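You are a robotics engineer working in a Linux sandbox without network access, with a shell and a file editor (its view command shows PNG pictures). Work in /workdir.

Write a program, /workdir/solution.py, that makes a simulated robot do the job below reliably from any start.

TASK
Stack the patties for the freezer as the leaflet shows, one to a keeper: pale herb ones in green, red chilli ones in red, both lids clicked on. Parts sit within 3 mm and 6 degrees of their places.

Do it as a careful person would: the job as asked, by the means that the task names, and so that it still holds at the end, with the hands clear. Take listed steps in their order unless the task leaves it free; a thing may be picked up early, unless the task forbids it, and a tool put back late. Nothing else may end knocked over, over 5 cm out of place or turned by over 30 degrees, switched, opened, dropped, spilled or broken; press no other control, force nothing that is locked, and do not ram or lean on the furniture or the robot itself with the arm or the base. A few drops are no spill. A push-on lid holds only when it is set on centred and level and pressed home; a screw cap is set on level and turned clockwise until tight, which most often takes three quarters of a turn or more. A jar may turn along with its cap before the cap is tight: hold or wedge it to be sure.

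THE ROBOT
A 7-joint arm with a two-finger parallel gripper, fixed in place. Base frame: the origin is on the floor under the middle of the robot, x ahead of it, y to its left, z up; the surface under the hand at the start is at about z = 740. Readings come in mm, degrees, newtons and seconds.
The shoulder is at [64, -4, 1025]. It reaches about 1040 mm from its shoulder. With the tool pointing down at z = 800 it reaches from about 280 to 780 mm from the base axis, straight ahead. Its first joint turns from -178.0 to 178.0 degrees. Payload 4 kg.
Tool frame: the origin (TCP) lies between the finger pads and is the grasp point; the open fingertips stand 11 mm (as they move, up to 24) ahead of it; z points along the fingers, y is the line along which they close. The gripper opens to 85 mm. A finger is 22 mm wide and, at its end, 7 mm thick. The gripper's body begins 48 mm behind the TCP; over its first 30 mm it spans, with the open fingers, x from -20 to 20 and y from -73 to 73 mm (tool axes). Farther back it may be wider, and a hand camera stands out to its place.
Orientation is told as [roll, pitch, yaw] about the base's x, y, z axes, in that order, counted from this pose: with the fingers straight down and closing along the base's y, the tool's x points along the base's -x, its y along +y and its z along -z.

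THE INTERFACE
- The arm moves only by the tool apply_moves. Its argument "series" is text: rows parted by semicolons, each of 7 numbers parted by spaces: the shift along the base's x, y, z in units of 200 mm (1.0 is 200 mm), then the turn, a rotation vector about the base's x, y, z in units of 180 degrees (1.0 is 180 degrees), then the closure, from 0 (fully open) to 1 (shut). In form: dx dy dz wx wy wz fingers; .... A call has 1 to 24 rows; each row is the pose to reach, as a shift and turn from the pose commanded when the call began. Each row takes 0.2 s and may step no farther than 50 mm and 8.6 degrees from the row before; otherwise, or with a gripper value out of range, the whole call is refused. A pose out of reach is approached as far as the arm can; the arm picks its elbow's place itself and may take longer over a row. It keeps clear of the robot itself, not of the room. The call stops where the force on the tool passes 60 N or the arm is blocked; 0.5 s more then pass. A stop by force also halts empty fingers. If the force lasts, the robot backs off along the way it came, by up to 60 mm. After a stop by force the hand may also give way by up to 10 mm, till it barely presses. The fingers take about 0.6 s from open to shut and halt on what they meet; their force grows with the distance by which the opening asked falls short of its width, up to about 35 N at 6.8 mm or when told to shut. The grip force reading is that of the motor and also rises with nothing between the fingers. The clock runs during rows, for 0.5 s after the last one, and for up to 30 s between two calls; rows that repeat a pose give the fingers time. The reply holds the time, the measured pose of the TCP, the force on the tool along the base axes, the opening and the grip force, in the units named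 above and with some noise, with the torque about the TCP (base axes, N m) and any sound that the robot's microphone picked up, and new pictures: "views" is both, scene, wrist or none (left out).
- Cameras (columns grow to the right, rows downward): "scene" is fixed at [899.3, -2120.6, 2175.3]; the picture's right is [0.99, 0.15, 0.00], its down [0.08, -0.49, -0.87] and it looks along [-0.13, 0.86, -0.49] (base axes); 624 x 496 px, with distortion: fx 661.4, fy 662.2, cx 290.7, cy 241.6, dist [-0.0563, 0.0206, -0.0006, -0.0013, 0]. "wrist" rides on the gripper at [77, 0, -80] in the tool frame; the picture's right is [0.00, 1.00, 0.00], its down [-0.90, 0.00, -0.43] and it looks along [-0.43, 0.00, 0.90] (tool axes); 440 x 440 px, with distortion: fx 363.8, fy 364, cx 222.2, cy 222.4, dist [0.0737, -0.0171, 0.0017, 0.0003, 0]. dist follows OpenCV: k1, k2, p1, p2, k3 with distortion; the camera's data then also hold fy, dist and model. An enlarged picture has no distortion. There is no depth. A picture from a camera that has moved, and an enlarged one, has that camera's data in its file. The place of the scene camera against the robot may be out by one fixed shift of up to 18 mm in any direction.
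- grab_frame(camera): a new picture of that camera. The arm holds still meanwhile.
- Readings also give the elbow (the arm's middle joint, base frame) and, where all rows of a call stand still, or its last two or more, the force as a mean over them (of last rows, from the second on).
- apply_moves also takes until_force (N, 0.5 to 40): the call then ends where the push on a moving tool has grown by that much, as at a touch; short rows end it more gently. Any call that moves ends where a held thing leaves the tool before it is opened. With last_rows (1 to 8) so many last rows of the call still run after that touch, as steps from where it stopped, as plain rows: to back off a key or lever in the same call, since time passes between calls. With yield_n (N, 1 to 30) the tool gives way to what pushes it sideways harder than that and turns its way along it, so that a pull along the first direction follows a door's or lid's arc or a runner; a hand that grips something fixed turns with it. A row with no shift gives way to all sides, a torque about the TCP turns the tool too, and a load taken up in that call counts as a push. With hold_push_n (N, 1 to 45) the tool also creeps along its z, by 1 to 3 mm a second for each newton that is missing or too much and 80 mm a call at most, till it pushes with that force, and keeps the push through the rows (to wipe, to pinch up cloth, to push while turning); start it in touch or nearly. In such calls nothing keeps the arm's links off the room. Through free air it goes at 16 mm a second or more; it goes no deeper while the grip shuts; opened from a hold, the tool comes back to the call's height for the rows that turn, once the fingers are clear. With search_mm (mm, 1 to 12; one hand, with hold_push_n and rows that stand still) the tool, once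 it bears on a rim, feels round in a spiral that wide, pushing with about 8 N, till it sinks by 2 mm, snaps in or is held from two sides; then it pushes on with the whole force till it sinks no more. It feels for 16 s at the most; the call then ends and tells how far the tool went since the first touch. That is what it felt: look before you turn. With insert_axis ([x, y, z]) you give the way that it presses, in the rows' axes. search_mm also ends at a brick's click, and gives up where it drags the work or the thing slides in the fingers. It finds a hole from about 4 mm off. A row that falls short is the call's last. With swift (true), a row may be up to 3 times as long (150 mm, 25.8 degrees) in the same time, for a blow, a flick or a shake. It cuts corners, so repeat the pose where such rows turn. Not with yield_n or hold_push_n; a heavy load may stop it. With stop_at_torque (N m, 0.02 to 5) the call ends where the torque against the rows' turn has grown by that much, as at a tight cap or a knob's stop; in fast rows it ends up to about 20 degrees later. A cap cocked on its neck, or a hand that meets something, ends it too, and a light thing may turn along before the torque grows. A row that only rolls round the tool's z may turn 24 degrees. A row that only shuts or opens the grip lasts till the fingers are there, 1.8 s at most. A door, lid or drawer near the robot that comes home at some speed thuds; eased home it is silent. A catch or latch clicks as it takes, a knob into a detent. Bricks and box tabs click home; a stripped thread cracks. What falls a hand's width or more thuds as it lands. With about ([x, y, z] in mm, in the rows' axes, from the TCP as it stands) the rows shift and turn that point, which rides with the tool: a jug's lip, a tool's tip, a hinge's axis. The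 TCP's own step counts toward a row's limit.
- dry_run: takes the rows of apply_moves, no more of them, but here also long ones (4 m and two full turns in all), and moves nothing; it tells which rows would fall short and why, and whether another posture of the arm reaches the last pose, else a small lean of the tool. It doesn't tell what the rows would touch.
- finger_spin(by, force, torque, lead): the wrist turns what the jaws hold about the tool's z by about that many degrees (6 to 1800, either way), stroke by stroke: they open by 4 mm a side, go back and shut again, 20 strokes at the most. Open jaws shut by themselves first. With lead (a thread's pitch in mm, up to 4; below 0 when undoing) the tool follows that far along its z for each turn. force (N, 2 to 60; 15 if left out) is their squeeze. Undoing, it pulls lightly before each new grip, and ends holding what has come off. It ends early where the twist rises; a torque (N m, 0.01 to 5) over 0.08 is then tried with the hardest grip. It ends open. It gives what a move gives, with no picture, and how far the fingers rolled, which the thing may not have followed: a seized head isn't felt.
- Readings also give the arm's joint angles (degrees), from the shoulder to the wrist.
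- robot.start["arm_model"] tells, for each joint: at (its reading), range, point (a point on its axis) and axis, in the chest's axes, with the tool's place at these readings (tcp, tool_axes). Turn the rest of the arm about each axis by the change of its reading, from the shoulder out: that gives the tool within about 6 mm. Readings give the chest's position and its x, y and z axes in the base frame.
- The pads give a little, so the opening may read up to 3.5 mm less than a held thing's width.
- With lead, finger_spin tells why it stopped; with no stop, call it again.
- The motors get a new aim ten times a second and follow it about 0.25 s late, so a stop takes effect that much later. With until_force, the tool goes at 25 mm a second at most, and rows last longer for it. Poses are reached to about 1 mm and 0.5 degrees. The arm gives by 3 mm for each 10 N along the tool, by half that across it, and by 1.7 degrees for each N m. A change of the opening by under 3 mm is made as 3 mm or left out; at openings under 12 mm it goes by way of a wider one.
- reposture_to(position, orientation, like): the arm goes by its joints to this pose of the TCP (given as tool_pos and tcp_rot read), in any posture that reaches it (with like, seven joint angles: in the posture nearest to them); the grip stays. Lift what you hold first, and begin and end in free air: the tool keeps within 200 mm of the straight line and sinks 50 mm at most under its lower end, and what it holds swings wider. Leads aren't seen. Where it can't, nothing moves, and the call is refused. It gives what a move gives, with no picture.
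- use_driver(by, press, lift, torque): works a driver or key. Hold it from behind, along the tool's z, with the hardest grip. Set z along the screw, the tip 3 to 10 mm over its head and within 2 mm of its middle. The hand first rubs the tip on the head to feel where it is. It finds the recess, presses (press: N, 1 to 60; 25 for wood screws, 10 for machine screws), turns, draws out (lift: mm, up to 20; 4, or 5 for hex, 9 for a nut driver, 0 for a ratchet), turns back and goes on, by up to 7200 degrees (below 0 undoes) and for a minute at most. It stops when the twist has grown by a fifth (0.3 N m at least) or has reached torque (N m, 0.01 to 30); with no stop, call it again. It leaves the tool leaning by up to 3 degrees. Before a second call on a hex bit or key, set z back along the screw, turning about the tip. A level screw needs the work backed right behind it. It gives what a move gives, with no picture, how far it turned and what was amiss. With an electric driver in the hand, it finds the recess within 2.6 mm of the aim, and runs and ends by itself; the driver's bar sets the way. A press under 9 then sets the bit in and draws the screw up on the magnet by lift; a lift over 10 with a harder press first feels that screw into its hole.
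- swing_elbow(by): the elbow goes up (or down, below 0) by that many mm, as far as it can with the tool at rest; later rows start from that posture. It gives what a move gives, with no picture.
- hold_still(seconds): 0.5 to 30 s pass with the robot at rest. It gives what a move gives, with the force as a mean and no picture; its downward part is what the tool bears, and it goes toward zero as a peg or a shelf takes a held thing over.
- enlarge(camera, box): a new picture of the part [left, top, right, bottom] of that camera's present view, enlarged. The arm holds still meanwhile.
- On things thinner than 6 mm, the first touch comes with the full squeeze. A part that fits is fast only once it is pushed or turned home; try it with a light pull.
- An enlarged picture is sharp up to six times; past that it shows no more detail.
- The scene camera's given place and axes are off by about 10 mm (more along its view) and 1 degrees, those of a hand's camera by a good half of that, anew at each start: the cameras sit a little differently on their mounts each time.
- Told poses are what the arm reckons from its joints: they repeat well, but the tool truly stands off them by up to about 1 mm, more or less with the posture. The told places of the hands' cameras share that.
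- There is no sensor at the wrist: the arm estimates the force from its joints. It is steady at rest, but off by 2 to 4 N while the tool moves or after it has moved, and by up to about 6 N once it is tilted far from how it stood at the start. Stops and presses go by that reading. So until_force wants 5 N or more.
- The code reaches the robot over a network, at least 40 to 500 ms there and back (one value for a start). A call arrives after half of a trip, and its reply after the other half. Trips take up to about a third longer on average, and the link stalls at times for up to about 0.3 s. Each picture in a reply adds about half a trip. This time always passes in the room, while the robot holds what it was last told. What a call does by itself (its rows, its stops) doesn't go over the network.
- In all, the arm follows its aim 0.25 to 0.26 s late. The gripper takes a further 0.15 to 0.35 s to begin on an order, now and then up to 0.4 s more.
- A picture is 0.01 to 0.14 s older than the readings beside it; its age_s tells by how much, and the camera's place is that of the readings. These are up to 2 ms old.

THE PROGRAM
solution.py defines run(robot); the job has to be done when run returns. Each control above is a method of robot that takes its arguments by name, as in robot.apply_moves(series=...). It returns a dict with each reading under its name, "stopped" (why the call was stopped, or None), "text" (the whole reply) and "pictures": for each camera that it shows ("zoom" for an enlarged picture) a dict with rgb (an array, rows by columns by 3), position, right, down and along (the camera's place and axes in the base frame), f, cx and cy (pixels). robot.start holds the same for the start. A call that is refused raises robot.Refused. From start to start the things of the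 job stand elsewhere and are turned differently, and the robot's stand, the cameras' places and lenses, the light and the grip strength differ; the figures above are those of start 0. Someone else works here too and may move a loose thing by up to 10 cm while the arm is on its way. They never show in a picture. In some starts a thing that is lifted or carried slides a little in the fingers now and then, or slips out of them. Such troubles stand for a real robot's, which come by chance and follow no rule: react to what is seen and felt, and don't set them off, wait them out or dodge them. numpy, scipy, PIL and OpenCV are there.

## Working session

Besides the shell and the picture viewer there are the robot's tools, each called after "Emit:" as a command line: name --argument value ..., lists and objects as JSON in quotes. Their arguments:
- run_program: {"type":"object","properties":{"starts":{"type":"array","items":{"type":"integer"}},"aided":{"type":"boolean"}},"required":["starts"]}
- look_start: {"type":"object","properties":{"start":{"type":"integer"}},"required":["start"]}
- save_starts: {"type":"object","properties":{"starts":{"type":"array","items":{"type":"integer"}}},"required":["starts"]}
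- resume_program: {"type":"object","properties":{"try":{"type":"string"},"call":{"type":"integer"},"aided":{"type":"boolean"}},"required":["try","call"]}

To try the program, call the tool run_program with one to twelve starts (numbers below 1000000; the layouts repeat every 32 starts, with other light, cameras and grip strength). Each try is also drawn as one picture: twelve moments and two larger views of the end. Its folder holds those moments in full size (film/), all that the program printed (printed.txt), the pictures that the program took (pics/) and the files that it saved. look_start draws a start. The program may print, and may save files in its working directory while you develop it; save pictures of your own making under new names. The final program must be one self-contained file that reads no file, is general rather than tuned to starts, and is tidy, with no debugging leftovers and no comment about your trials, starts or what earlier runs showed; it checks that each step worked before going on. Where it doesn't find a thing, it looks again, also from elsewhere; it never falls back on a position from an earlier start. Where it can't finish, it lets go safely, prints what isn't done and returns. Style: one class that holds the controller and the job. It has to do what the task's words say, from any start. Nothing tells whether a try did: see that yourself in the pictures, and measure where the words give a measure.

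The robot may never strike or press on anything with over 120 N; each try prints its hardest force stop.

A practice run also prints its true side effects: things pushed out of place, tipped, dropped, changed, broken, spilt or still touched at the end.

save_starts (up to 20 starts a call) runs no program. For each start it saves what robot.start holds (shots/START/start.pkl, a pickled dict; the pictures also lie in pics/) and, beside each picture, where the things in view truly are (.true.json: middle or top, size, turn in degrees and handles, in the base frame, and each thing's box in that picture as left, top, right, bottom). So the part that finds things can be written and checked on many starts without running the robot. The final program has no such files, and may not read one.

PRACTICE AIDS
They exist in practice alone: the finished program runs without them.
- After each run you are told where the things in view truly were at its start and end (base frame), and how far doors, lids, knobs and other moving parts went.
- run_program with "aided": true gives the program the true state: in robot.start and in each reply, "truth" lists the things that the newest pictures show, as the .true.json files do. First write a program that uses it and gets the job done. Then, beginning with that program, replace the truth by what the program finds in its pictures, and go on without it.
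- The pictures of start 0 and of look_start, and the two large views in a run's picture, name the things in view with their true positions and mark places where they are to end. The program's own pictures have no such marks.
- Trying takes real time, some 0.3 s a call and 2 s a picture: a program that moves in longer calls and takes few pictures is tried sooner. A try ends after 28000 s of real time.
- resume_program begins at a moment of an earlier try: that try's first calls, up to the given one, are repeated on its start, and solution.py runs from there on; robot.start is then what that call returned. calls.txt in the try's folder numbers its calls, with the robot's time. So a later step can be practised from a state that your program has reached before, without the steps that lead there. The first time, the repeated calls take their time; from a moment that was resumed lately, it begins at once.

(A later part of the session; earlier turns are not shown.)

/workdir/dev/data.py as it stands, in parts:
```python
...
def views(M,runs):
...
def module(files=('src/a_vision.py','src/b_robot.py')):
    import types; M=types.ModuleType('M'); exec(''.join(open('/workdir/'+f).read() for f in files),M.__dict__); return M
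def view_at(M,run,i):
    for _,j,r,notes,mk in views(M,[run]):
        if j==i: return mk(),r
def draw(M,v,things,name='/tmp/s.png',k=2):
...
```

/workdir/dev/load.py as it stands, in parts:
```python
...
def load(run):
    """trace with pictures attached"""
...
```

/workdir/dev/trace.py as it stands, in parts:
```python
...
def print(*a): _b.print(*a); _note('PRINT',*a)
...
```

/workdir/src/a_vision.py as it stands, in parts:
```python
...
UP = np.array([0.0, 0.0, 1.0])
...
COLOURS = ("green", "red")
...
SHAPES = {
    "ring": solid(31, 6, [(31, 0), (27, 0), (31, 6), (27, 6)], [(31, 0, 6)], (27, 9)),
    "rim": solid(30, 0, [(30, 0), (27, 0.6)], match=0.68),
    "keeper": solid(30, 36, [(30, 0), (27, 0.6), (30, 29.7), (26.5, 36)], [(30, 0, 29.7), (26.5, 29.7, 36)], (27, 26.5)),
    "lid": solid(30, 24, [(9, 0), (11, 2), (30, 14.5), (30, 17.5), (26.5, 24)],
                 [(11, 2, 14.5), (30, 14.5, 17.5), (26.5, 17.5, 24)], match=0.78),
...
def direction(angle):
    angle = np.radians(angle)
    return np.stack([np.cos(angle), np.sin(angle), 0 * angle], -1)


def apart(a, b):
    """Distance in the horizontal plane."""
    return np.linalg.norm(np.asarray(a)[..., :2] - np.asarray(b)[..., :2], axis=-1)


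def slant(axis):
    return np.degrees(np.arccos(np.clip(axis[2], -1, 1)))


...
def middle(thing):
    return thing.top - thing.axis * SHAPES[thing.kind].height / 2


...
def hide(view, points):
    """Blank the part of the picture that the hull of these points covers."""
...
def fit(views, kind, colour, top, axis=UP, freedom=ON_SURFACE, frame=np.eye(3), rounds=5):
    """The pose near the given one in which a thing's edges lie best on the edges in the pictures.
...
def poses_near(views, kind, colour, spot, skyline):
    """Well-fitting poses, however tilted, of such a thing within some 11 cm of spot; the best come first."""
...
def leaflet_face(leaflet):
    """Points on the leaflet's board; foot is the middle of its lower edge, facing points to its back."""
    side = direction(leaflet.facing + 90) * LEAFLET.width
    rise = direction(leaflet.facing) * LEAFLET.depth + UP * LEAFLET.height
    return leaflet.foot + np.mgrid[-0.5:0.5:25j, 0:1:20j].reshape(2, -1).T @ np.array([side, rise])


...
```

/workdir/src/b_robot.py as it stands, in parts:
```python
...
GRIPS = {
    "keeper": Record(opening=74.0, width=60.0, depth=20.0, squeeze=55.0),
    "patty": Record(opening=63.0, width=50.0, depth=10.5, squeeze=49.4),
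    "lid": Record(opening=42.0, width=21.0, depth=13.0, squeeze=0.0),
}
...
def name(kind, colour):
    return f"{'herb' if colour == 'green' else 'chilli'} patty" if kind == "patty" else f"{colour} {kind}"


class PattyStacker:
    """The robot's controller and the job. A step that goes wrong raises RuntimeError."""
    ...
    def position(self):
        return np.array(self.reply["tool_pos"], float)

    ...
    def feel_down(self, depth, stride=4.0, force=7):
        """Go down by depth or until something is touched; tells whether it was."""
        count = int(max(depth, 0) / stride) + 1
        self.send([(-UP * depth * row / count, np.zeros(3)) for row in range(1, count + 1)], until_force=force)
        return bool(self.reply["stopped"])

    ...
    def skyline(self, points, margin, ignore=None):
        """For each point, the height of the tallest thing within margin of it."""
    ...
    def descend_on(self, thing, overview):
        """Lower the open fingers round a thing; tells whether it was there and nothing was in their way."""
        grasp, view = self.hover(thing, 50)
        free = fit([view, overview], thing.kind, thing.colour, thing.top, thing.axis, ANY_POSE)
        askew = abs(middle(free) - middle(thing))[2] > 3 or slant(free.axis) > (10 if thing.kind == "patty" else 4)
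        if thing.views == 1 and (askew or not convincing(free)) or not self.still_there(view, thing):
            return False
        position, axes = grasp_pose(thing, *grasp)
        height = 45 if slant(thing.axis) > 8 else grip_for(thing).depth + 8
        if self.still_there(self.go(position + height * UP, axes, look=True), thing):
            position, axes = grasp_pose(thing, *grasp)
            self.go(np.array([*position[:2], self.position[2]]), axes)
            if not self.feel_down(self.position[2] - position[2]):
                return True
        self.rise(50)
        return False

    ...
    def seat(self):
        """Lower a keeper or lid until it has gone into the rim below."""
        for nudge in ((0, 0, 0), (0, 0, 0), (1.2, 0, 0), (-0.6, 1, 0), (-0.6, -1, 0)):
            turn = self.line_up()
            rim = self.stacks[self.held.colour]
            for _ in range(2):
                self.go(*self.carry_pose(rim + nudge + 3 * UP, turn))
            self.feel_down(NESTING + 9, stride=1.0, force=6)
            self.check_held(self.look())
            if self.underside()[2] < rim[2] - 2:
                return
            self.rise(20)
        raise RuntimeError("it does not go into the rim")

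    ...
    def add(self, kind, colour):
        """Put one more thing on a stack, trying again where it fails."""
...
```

View /tmp/s.png

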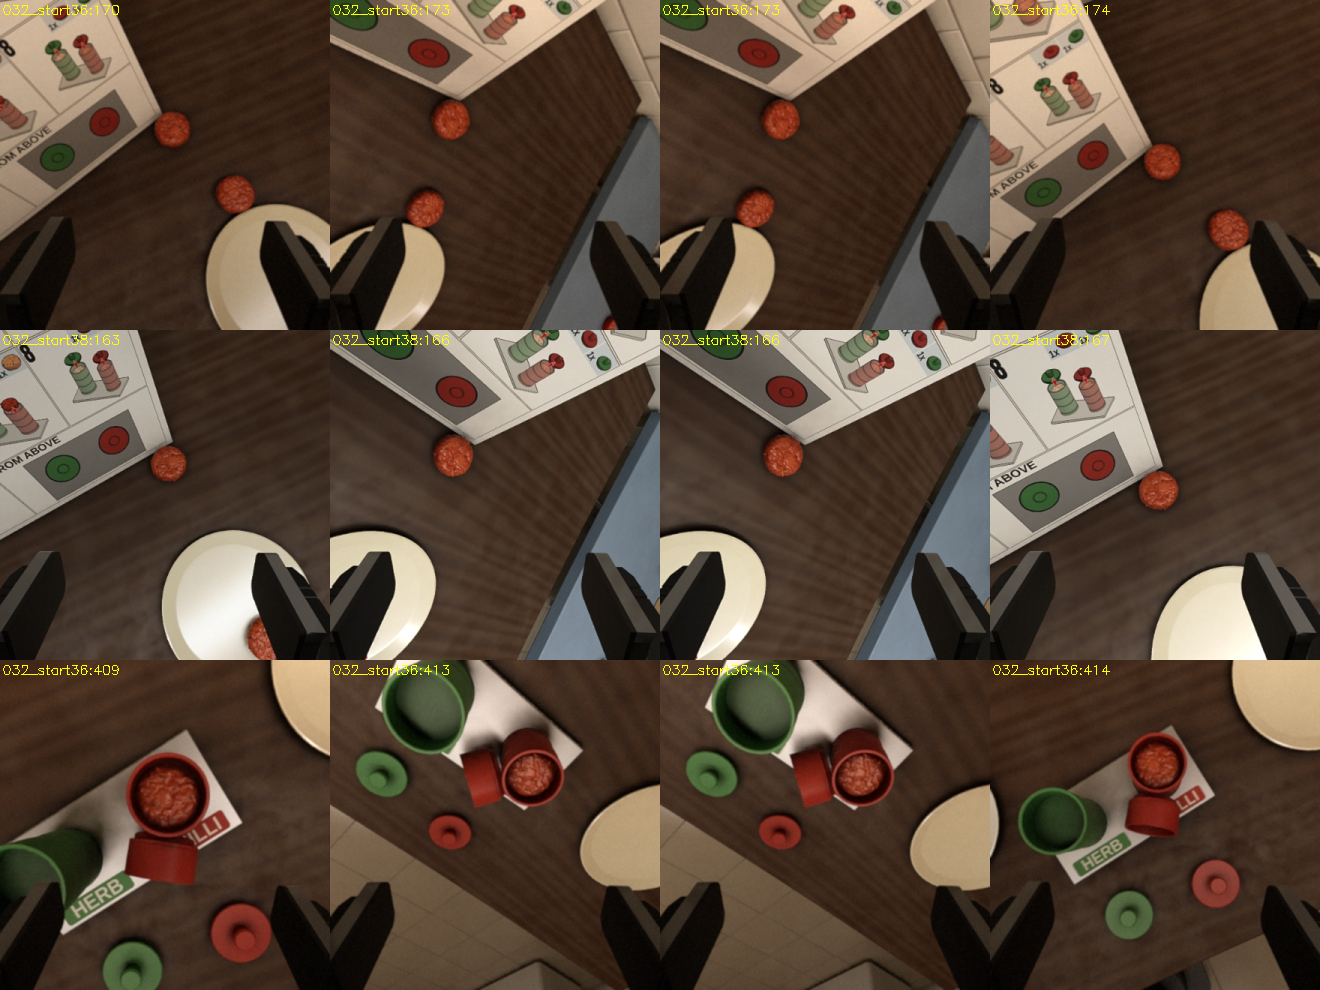

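```bash
cd /workdir/dev; cat data.py | head -60; cat t24.py; grep survey ../runs/032_start36/notes.txt | sed 's/.*leaflet/leaflet/'; grep survey ../runs/032_start38/notes.txt | sed 's/.*leaflet/leaflet/'
```

```text
"""all calibrated views of the 025 runs, with truth"""
import sys; sys.path.insert(0,'/workdir/dev')
from load import *
import re
def views(M,runs):
    for run in runs:
        log=load(run); h=next(r['held'] for _,_,r in log if 'held' in r)
        notes={}
        for l in open('/workdir/runs/%s/notes.txt'%run): notes.setdefault(int(l.split()[0]),[]).append(l[12:].strip())
        for i,(k,kw,r) in enumerate(log):
            if 'wrist' in (r.get('pictures') or {}) and i>0:
                def mk(r=r,h=h):
                    P=np.array(r['tool_pos']); A=M.Rotation.from_euler('xyz',r['tcp_rot'],degrees=True)*M.DOWNWARD
                    v=M.make_view(pic(r),h['mount'],h['gains'],[P+A.apply(f) for f in M.finger_points(r['grip_width'],1)]); v.P=P; v.A=A; return v
                yield run,i,r,notes.get(i,[]),mk
RUNS=['025_start%d'%s for s in (1,2,6,7,8,9,10,11)]
def module(files=('src/a_vision.py','src/b_robot.py')):
    import types; M=types.ModuleType('M'); exec(''.join(open('/workdir/'+f).read() for f in files),M.__dict__); return M
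def view_at(M,run,i):
    for _,j,r,notes,mk in views(M,[run]):
        if j==i: return mk(),r
def draw(M,v,things,name='/tmp/s.png',k=2):
    im=cv2.resize(v.raw[...,::-1].copy(),None,fx=k,fy=k,interpolation=cv2.INTER_CUBIC)
    for t in things:
        p,_=M.contour(t.kind,t.top,t.axis,v.origin)
        for q in M.project(v,p):
            if np.isfinite(q[0]): cv2.circle(im,(int((q[0]+.5)*k),int((q[1]+.5)*k)),1,(0,255,255),-1)
    if name: cv2.imwrite(name,im)
    return im
# replay of examine
from data import *
import warnings,time; warnings.simplefilter('ignore')
from multiprocessing import Pool
M=module(); globals().update({k:v for k,v in M.__dict__.items() if not k.startswith('__')})
def job(a):
    run,i,n=a; m=re.match(r'examine \((\[.*?\]),(\w+),(\w+)',n); spot=np.array(eval(m[1])); kind,col=m[2],m[3]
    L=[x for x in views(M,[run]) if x[1]<=i][-3:]; V=[x[4]() for x in L]; log=load(run)
    P=PattyStacker(Record(start=log[0][2])); P.stacks=[r['held'] for _,_,r in log[:i] if 'held' in r][-1]['stacks']
    T=[t for x in L for t in x[2]['truth'] if t['name']==name(kind,col) and apart(t['centre'],spot)<120]
    t0=time.time(); F=poses_near(V,kind,col,spot,lambda p:P.skyline(p,-8))
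    s='%s %d %s %.1fs truth %s\n'%(run,i,kind,time.time()-t0,sorted({(tuple(t['centre']),t['tilt']) for t in T}))
    last=[]
    for f in F:
        if all(np.linalg.norm(f.top-g.top)>3 for g in last): last.append(f); s+='     %s t%.0f m%.2f sc%.2f\n'%(middle(f).round(1),slant(f.axis),f.match,f.score)
        if len(last)>2: break
    print(s,end='',flush=True)
J=[(d[14:],int(l.split()[0]),l[12:].strip()) for a in sys.argv[1:] for d in glob.glob('/workdir/runs/%s*'%a) for l in open(d+'/notes.txt') if ' examine ' in l]
Pool(2).map(job,J[:16])
leaflet [776.9, 379.5, 740.0] 47 33[1.3, 1.4, 1.5]
leaflet [819.6, 388.6, 740.0] 41 70[1.4, 1.4, 1.3]
```

```bash
cd /workdir/dev; cat > t25.py <<'E'
from data import *
import warnings; warnings.simplefilter('ignore')
M=module(); globals().update({k:v for k,v in M.__dict__.items() if not k.startswith('__')})
ims=[]
for run,i,lf in (('032_start36',170,([776.9,379.5,740.0],47)),('032_start38',163,([819.6,388.6,740.0],41))):
    v,r=view_at(M,run,i)
    while 'wrist' not in (r.get('pictures') or {}): i+=1
    L=Record(foot=np.array(lf[0]),facing=lf[1])
    t=[t for t in r['truth'] if t['name']=='chilli patty' and t['centre'][1]>240][0]
    print(t['centre'],[ (x['centre'],x.get('turn'),x.get('size')) for x in r['truth'] if x['name']=='leaflet'])
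    f=fit([v],'patty','red',np.array([*t['centre'][:2],759.])); print('plain',f.top,f.match,f.seen)
    hide(v,leaflet_face(L))
    f=fit([v],'patty','red',np.array([*t['centre'][:2],759.])); print('hidden',f.top,f.match,f.seen)
    o=f.top-L.foot; print('back',o@direction(L.facing),'side',o@direction(L.facing+90))
    ims.append(np.nan_to_num(v.rgb,nan=0).clip(0,255).astype(np.uint8)[...,::-1])
cv2.imwrite('/tmp/s.png',np.hstack(ims))
E
sed -i "s/^    v,r=view_at(M,run,i)/    i=[j for _,j,*_ in views(M,[run]) if j>=i][0]; v,r=view_at(M,run,i)/" t25.py; OMP_NUM_THREADS=1 python3 t25.py
```

```text
[971.0, 270.0, 749.0] [([862.0, 484.0, 873.0], None, [420.0, 193.0, 265.0])]
plain [970.37825457 270.73970745 758.99999993] 1.0 1.0
hidden [970.36884556 270.66180247 759.00000004] 1.0 0.44594594594594594
back 52.34621675916983 side -215.72162857617886
[969.0, 259.0, 749.0] []
plain [969.58904009 259.41316857 758.99999999] 1.0 1.0
hidden [970.07678309 259.42018032 759.00000002] 1.0 0.12987012987012986
back 28.816682733951716 side -196.21489968455344
```

View /tmp/s.png

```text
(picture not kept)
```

```bash
cd /workdir && OMP_NUM_THREADS=1 python3 - <<'E'
import pickle,glob
for run in ('032_start36','032_start38'):
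    L=pickle.load(open('/workdir/runs/%s/trace.pkl'%run,'rb')); last=None
    for i,(k,kw,r) in enumerate(L):
        for t in r.get('truth') or []:
            if t['name']=='leaflet' and t['centre']!=last: last=t['centre']; print(run,i,last,r['tool_pos'])
# did the leaflet, holder or a plate ever move in natural runs?
for f in sorted(glob.glob('/workdir/runs/02[678]_*/trace.pkl')):
    seen={}
    for k,kw,r in pickle.load(open(f,'rb')):
        for t in r.get('truth') or []:
            if t['name'] in('leaflet','keeper holder','patty plate'): seen.setdefault(t['name'],set()).add(tuple(round(x/3) for x in t['centre'][:2]))
    print(f.split('/')[-2],{k:len(v) for k,v in seen.items()})
E
```

```text
032_start36 9 [840.0, 452.0, 873.0] [627.7, 249.5, 1120.8]
032_start36 162 [861.0, 478.0, 873.0] [960.1, 273.9, 779.5]
032_start36 163 [862.0, 482.0, 873.0] [960.4, 273.6, 768.3]
032_start36 164 [862.0, 484.0, 873.0] [960.1, 273.9, 766.4]
032_start38 9 [892.0, 449.0, 873.0] [577.2, 340.8, 1119.6]
032_start38 160 [911.0, 475.0, 873.0] [964.2, 263.6, 1018.7]
026_start0 {'keeper holder': 1, 'patty plate': 2, 'leaflet': 1}
026_start1 {'keeper holder': 1, 'patty plate': 2, 'leaflet': 1}
026_start2 {'keeper holder': 1, 'patty plate': 2, 'leaflet': 1}
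026_start3 {'keeper holder': 1, 'patty plate': 2, 'leaflet': 1}
027_start10 {'keeper holder': 1, 'leaflet': 1, 'patty plate': 2}
027_start3 {'keeper holder': 1, 'patty plate': 2, 'leaflet': 1}
027_start4 {'keeper holder': 1, 'patty plate': 2, 'leaflet': 1}
027_start5 {'keeper holder': 1, 'patty plate': 2, 'leaflet': 1}
027_start6 {'keeper holder': 1, 'patty plate': 2, 'leaflet': 1}
027_start7 {'keeper holder': 1, 'patty plate': 2, 'leaflet': 1}
027_start8 {'keeper holder': 1, 'patty plate': 2, 'leaflet': 1}
027_start9 {'keeper holder': 1, 'patty plate': 2, 'leaflet': 1}
028_start11 {'keeper holder': 1, 'patty plate': 2, 'leaflet': 1}
028_start12 {'keeper holder': 1, 'patty plate': 2, 'leaflet': 1}
028_start13 {'keeper holder': 1, 'patty plate': 2, 'leaflet': 1}
028_start14 {'keeper holder': 1, 'patty plate': 2, 'leaflet': 1}
028_start15 {'keeper holder': 1, 'patty plate': 1}
028_start34 {'keeper holder': 1, 'patty plate': 2}
028_start35 {'keeper holder': 1, 'patty plate': 2, 'leaflet': 1}
028_start42 {'keeper holder': 1, 'patty plate': 2, 'leaflet': 1}
```

```bash
cd /workdir && python3 - <<'E'
b=open('src/b_robot.py').read()
def rep(s,x,y):
    assert s.count(x)==1,(s.count(x),x); return s.replace(x,y)
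b=rep(b,'''            if not self.feel_down(self.position[2] - position[2]):
                return True
''','''            for force in (7, 11):  # in some postures the arm's own friction reads as a light touch
                if not self.feel_down(self.position[2] - position[2], force=force):
                    return True
''')
b=rep(b,'''        for nudge in ((0, 0, 0), (0, 0, 0), (1.2, 0, 0), (-0.6, 1, 0), (-0.6, -1, 0)):
''','''        for attempt, nudge in enumerate(((0, 0, 0), (0, 0, 0), (1.2, 0, 0), (-0.6, 1, 0), (-0.6, -1, 0))):
''')
b=rep(b,'stride=1.0, force=6)','stride=1.0, force=10 if attempt else 6)')
open('src/b_robot.py','w').write(b)
E
cd dev; cat > t26.py <<'E'
from data import *
import warnings,time; warnings.simplefilter('ignore')
M=module(); globals().update({k:v for k,v in M.__dict__.items() if not k.startswith('__')})
run,i,kind,col='032_start36',414,'keeper','red'; spot=np.array([607.,197,870])
L=[x for x in views(M,[run]) if x[1]<=i][-3:]; V=[x[4]() for x in L]; log=load(run)
P=PattyStacker(Record(start=log[0][2])); P.stacks=[r['held'] for _,_,r in log[:i] if 'held' in r][-1]['stacks']
print([ (t['centre'],t['tilt']) for t in L[-1][2]['truth'] if t['name']=='red keeper'])
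M.convincing=lambda t:True
F=poses_near(V,kind,col,spot,lambda p:P.skyline(p,-8))
for f in F[:6]: print(middle(f).round(1),f.axis.round(2),round(slant(f.axis)),round(f.match,2),round(f.seen,2),round(f.score,3),round(f.distance))
cv2.imwrite('/tmp/s.png',np.hstack([draw(M,v,F[:1],None,1) for v in V]))
E
OMP_NUM_THREADS=1 python3 t26.py
```

```text
[([640.0, 209.0, 770.0], 0), ([641.0, 209.0, 800.0], 0), ([590.0, 195.0, 782.0], 77)]
[539.7  92.7 740.4] [-0.35 -0.34  0.87] 29 0.69 1.0 0.38 345
[538.1  89.  749.8] [-0.08 -0.64 -0.77] 140 0.61 1.0 0.379 362
[537.4  90.2 756. ] [-0.13 -0.18  0.98] 13 0.64 1.0 0.374 328
[537.4  90.2 756. ] [-0.13 -0.17  0.98] 12 0.62 1.0 0.37 328
[537.3  90.2 756. ] [-0.16 -0.16  0.97] 13 0.61 1.0 0.37 329
[537.3  90.1 755.7] [-0.14 -0.16  0.98] 13 0.62 1.0 0.37 329
```

View /tmp/s.png

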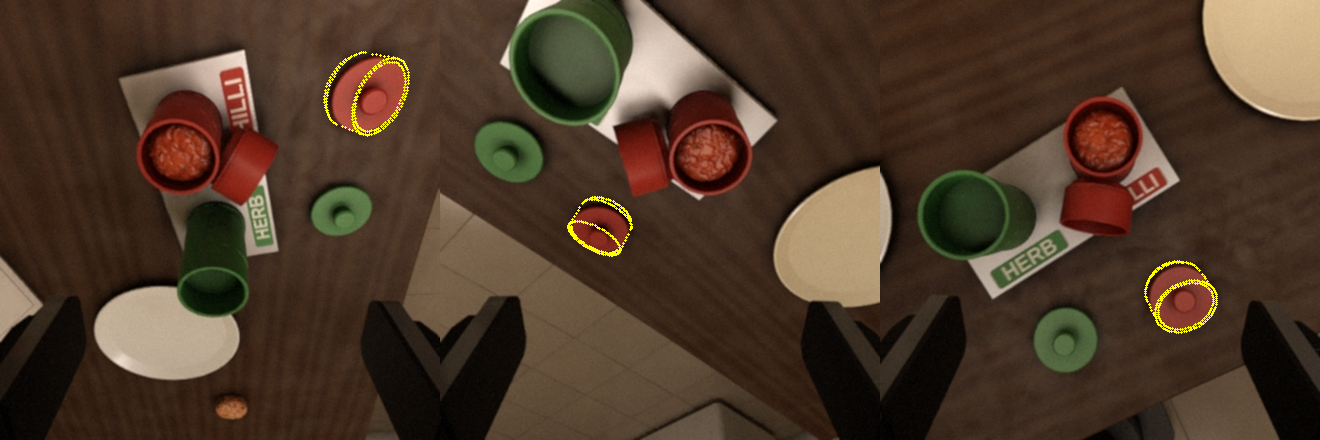

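```bash
cd /workdir/dev; cat > t27.py <<'E'
from data import *
import warnings,time; warnings.simplefilter('ignore')
from multiprocessing import Pool
M=module(); globals().update({k:v for k,v in M.__dict__.items() if not k.startswith('__')})
def job(a):
    run,i,n=a; m=re.match(r'examine \((\[.*?\]),(\w+),(\w+)',n); spot=np.array(eval(m[1])); kind,col=m[2],m[3]
    L=[x for x in views(M,[run]) if x[1]<=i][-3:]; V=[x[4]() for x in L]; log=load(run)
    P=PattyStacker(Record(start=log[0][2])); P.stacks=[r['held'] for _,_,r in log[:i] if 'held' in r][-1]['stacks']
    truth={(t['name'],tuple(t['centre'])):t for x in L for t in x[2]['truth']}.values()
    T=[t for t in truth if t['name']==name(kind,col) and apart(t['centre'],spot)<120 and (t['tilt'] or all(apart(t['centre'],s)>8 for s in P.stacks.values()))]
    for t in truth:
        if t['name']=='patty plate': P.plates.append(Record(top=np.array([*t['centre'][:2],753.])))
        for k in GRIPS:
            for c in COLOURS:
                if t['name']==name(k,c) and not any(t is x for x in T): P.things.append(Record(kind=k,colour=c,axis=UP,top=np.array(t['centre'])+UP*SHAPES[k].height/2))
    s='%s %d %s truth %s'%(run,i,kind,sorted({(tuple(t['centre']),t['tilt']) for t in T}))
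    for mg in (-8,8):
        F=poses_near(V,kind,col,spot,lambda p:P.skyline(p,mg))
        s+='\n    %d: '%mg+(''.join('%s t%.0f m%.2f sc%.2f'%(middle(f).round(1),slant(f.axis),f.match,f.score) for f in F[:1]))
    print(s,flush=True)
J=[(d[14:],int(l.split()[0]),l[12:].strip()) for a in ('029','032_start36','032_start38') for d in sorted(glob.glob('/workdir/runs/%s*'%a)) for l in [l for l in open(d+'/notes.txt') if ' examine ' in l][:10 if a!='029' else 4]]
Pool(2).map(job,J,1)
E
OMP_NUM_THREADS=1 timeout 560 python3 t27.py
```

```text
029_start15 125 patty truth [((552.0, 409.0, 787.0), 90)]
    -8: [552.2 409.3 788.1] t88 m0.97 sc0.49
    8: [552.2 409.3 788.1] t88 m0.97 sc0.49
029_start15 34 keeper truth [((538.0, 423.0, 776.0), 0)]
    -8: [539.  423.2 776.2] t0 m0.95 sc0.70
    8: [539.  423.2 776.2] t1 m0.95 sc0.70
029_start34 32 keeper truth [((425.0, 410.0, 776.0), 0)]
    -8: [424.7 410.5 775.5] t0 m0.93 sc0.69
    8: [424.7 410.5 775.5] t0 m0.93 sc0.69
029_start34 164 keeper truth [((492.0, 301.0, 806.0), 0)]
    -8: [492.2 300.7 805.7] t0 m0.96 sc0.68
    8: [492.2 300.7 805.6] t0 m0.96 sc0.69
029_start34 175 keeper truth [((492.0, 301.0, 806.0), 0)]
    -8: [491.9 300.6 805.3] t0 m0.96 sc0.69
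    8: [491.9 300.6 805.3] t0 m0.96 sc0.69
029_start34 215 patty truth [((422.0, 416.0, 828.0), 0), ((441.0, 396.0, 770.0), 180)]
    -8: [422.2 415.4 827.6] t9 m1.00 sc0.57
    8: [422.2 415.4 827.6] t9 m1.00 sc0.57
029_start45 32 keeper truth [((467.0, 133.0, 776.0), 0)]
    -8: [467.7 133.4 775.7] t0 m0.91 sc0.66
    8: [467.7 133.4 775.7] t0 m0.91 sc0.66
029_start45 164 keeper truth [((439.0, 3.0, 806.0), 0)]
    -8: [440.1   3.3 805.9] t0 m0.97 sc0.69
    8: [440.1   3.4 806.1] t0 m0.97 sc0.69
029_start45 171 keeper truth [((439.0, 3.0, 806.0), 0)]
    -8: [440.3   3.2 806. ] t0 m0.97 sc0.70
    8: [440.3   3.2 806.1] t0 m0.97 sc0.70
029_start45 178 keeper truth [((439.0, 3.0, 806.0), 0)]
    -8: [440.2   3.2 805.9] t0 m0.97 sc0.70
    8: [440.2   3.3 806.1] t0 m0.97 sc0.70
032_start36 97 keeper truth [((419.0, 313.0, 770.0), 90)]
    -8: [418.9 314.4 770.4] t90 m0.98 sc0.63
    8: [418.9 314.4 770.4] t90 m0.98 sc0.63
032_start36 39 keeper truth [((316.0, 320.0, 758.0), 0), ((415.0, 315.0, 770.0), 90)]
    -8: [315.2 320.9 758.6] t1 m0.95 sc0.68
    8: [315.2 320.9 758.6] t1 m0.95 sc0.68
032_start36 174 patty truth [((971.0, 270.0, 749.0), 0)]
    -8: [969.8 270.6 749.5] t9 m1.00 sc0.61
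    8: [969.9 270.8 749.2] t3 m1.00 sc0.61
032_start36 313 patty truth []
    -8: 
    8: 
032_start36 241 keeper truth [((513.0, 326.0, 766.0), 22)]
    -8: [512.7 326.5 765.9] t21 m0.94 sc0.70
    8: [512.7 326.6 766. ] t21 m0.94 sc0.70
032_start36 323 patty truth [((971.0, 270.0, 749.0), 0)]
    -8: [969.5 270.9 749.5] t4 m1.00 sc0.60
    8: [969.5 270.9 749.5] t4 m1.00 sc0.60
032_start36 414 keeper truth [((590.0, 195.0, 782.0), 77)]
    -8: 
    8: 
032_start38 39 keeper truth [((497.0, 165.0, 770.0), 90)]
    -8: [497.3 165.1 769. ] t90 m0.90 sc0.54
    8: [497.3 165.2 769.3] t90 m0.88 sc0.54
032_start38 167 patty truth [((969.0, 259.0, 749.0), 0)]
    -8: [969.5 259.  749.9] t5 m1.00 sc0.64
    8: [969.5 259.  749.9] t5 m1.00 sc0.64
032_start38 96 keeper truth [((497.0, 165.0, 770.0), 90)]
    -8: [496.8 165.3 770. ] t90 m0.97 sc0.66
    8: [496.8 165.3 770. ] t90 m0.97 sc0.66
032_start38 318 patty truth []
    -8: 
    8: 
032_start38 322 patty truth [((528.0, 116.0, 749.0), 0)]
    -8: [528.1 116.7 749.5] t4 m1.00 sc0.57
    8: [528.1 116.7 749.5] t4 m1.00 sc0.57
032_start38 231 keeper truth [((493.0, 433.0, 770.0), 90)]
    -8: [493.6 433.3 768.7] t90 m0.92 sc0.58
    8: [493.6 433.3 768.6] t90 m0.92 sc0.58
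032_start38 414 keeper truth [((559.0, 264.0, 781.0), 93)]
    -8: [559.6 264.  780.2] t93 m0.93 sc0.67
    8: [559.7 264.  780.3] t93 m0.93 sc0.67
```

```bash
cd /workdir/dev; sed -i "s/^M.convincing=.*/M.convincing=lambda t:True; P.things=[Record(kind='lid',colour='red',axis=UP,top=np.array([537.,95,764]))]/; s/P.skyline(p,-8))/P.skyline(p,int(sys.argv[1])))/" t26.py; OMP_NUM_THREADS=1 python3 t26.py -8;  OMP_NUM_THREADS=1 python3 t26.py 8
```

```text
[([640.0, 209.0, 770.0], 0), ([641.0, 209.0, 800.0], 0), ([590.0, 195.0, 782.0], 77)]
[539.3  94.6 768.6] [-0.04 -0.21 -0.98] 168 0.55 1.0 0.353 347
[542.5  91.6 765.5] [-0.35 -0.01 -0.94] 160 0.54 1.0 0.343 350
[539.5  93.7 764.5] [0.05 0.19 0.98] 11 0.53 1.0 0.339 318
[539.6  94.3 768. ] [-0.08 -0.22 -0.97] 167 0.51 1.0 0.33 347
[([640.0, 209.0, 770.0], 0), ([641.0, 209.0, 800.0], 0), ([590.0, 195.0, 782.0], 77)]
[595.9 196.5 774.9] [-0.75 -0.64  0.14] 82 0.69 1.0 0.364 317
[539.3  94.6 768.6] [-0.04 -0.21 -0.98] 168 0.55 1.0 0.353 347
[595.8 197.4 774.8] [-0.52 -0.8   0.3 ] 73 0.63 1.0 0.349 313
[596.4 195.2 774.5] [ 0.44  0.84 -0.31] 108 0.67 1.0 0.348 326
[542.5  91.6 765.5] [-0.35 -0.01 -0.94] 160 0.54 1.0 0.343 350
[539.5  93.7 764.5] [0.05 0.19 0.98] 11 0.53 1.0 0.339 318
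```

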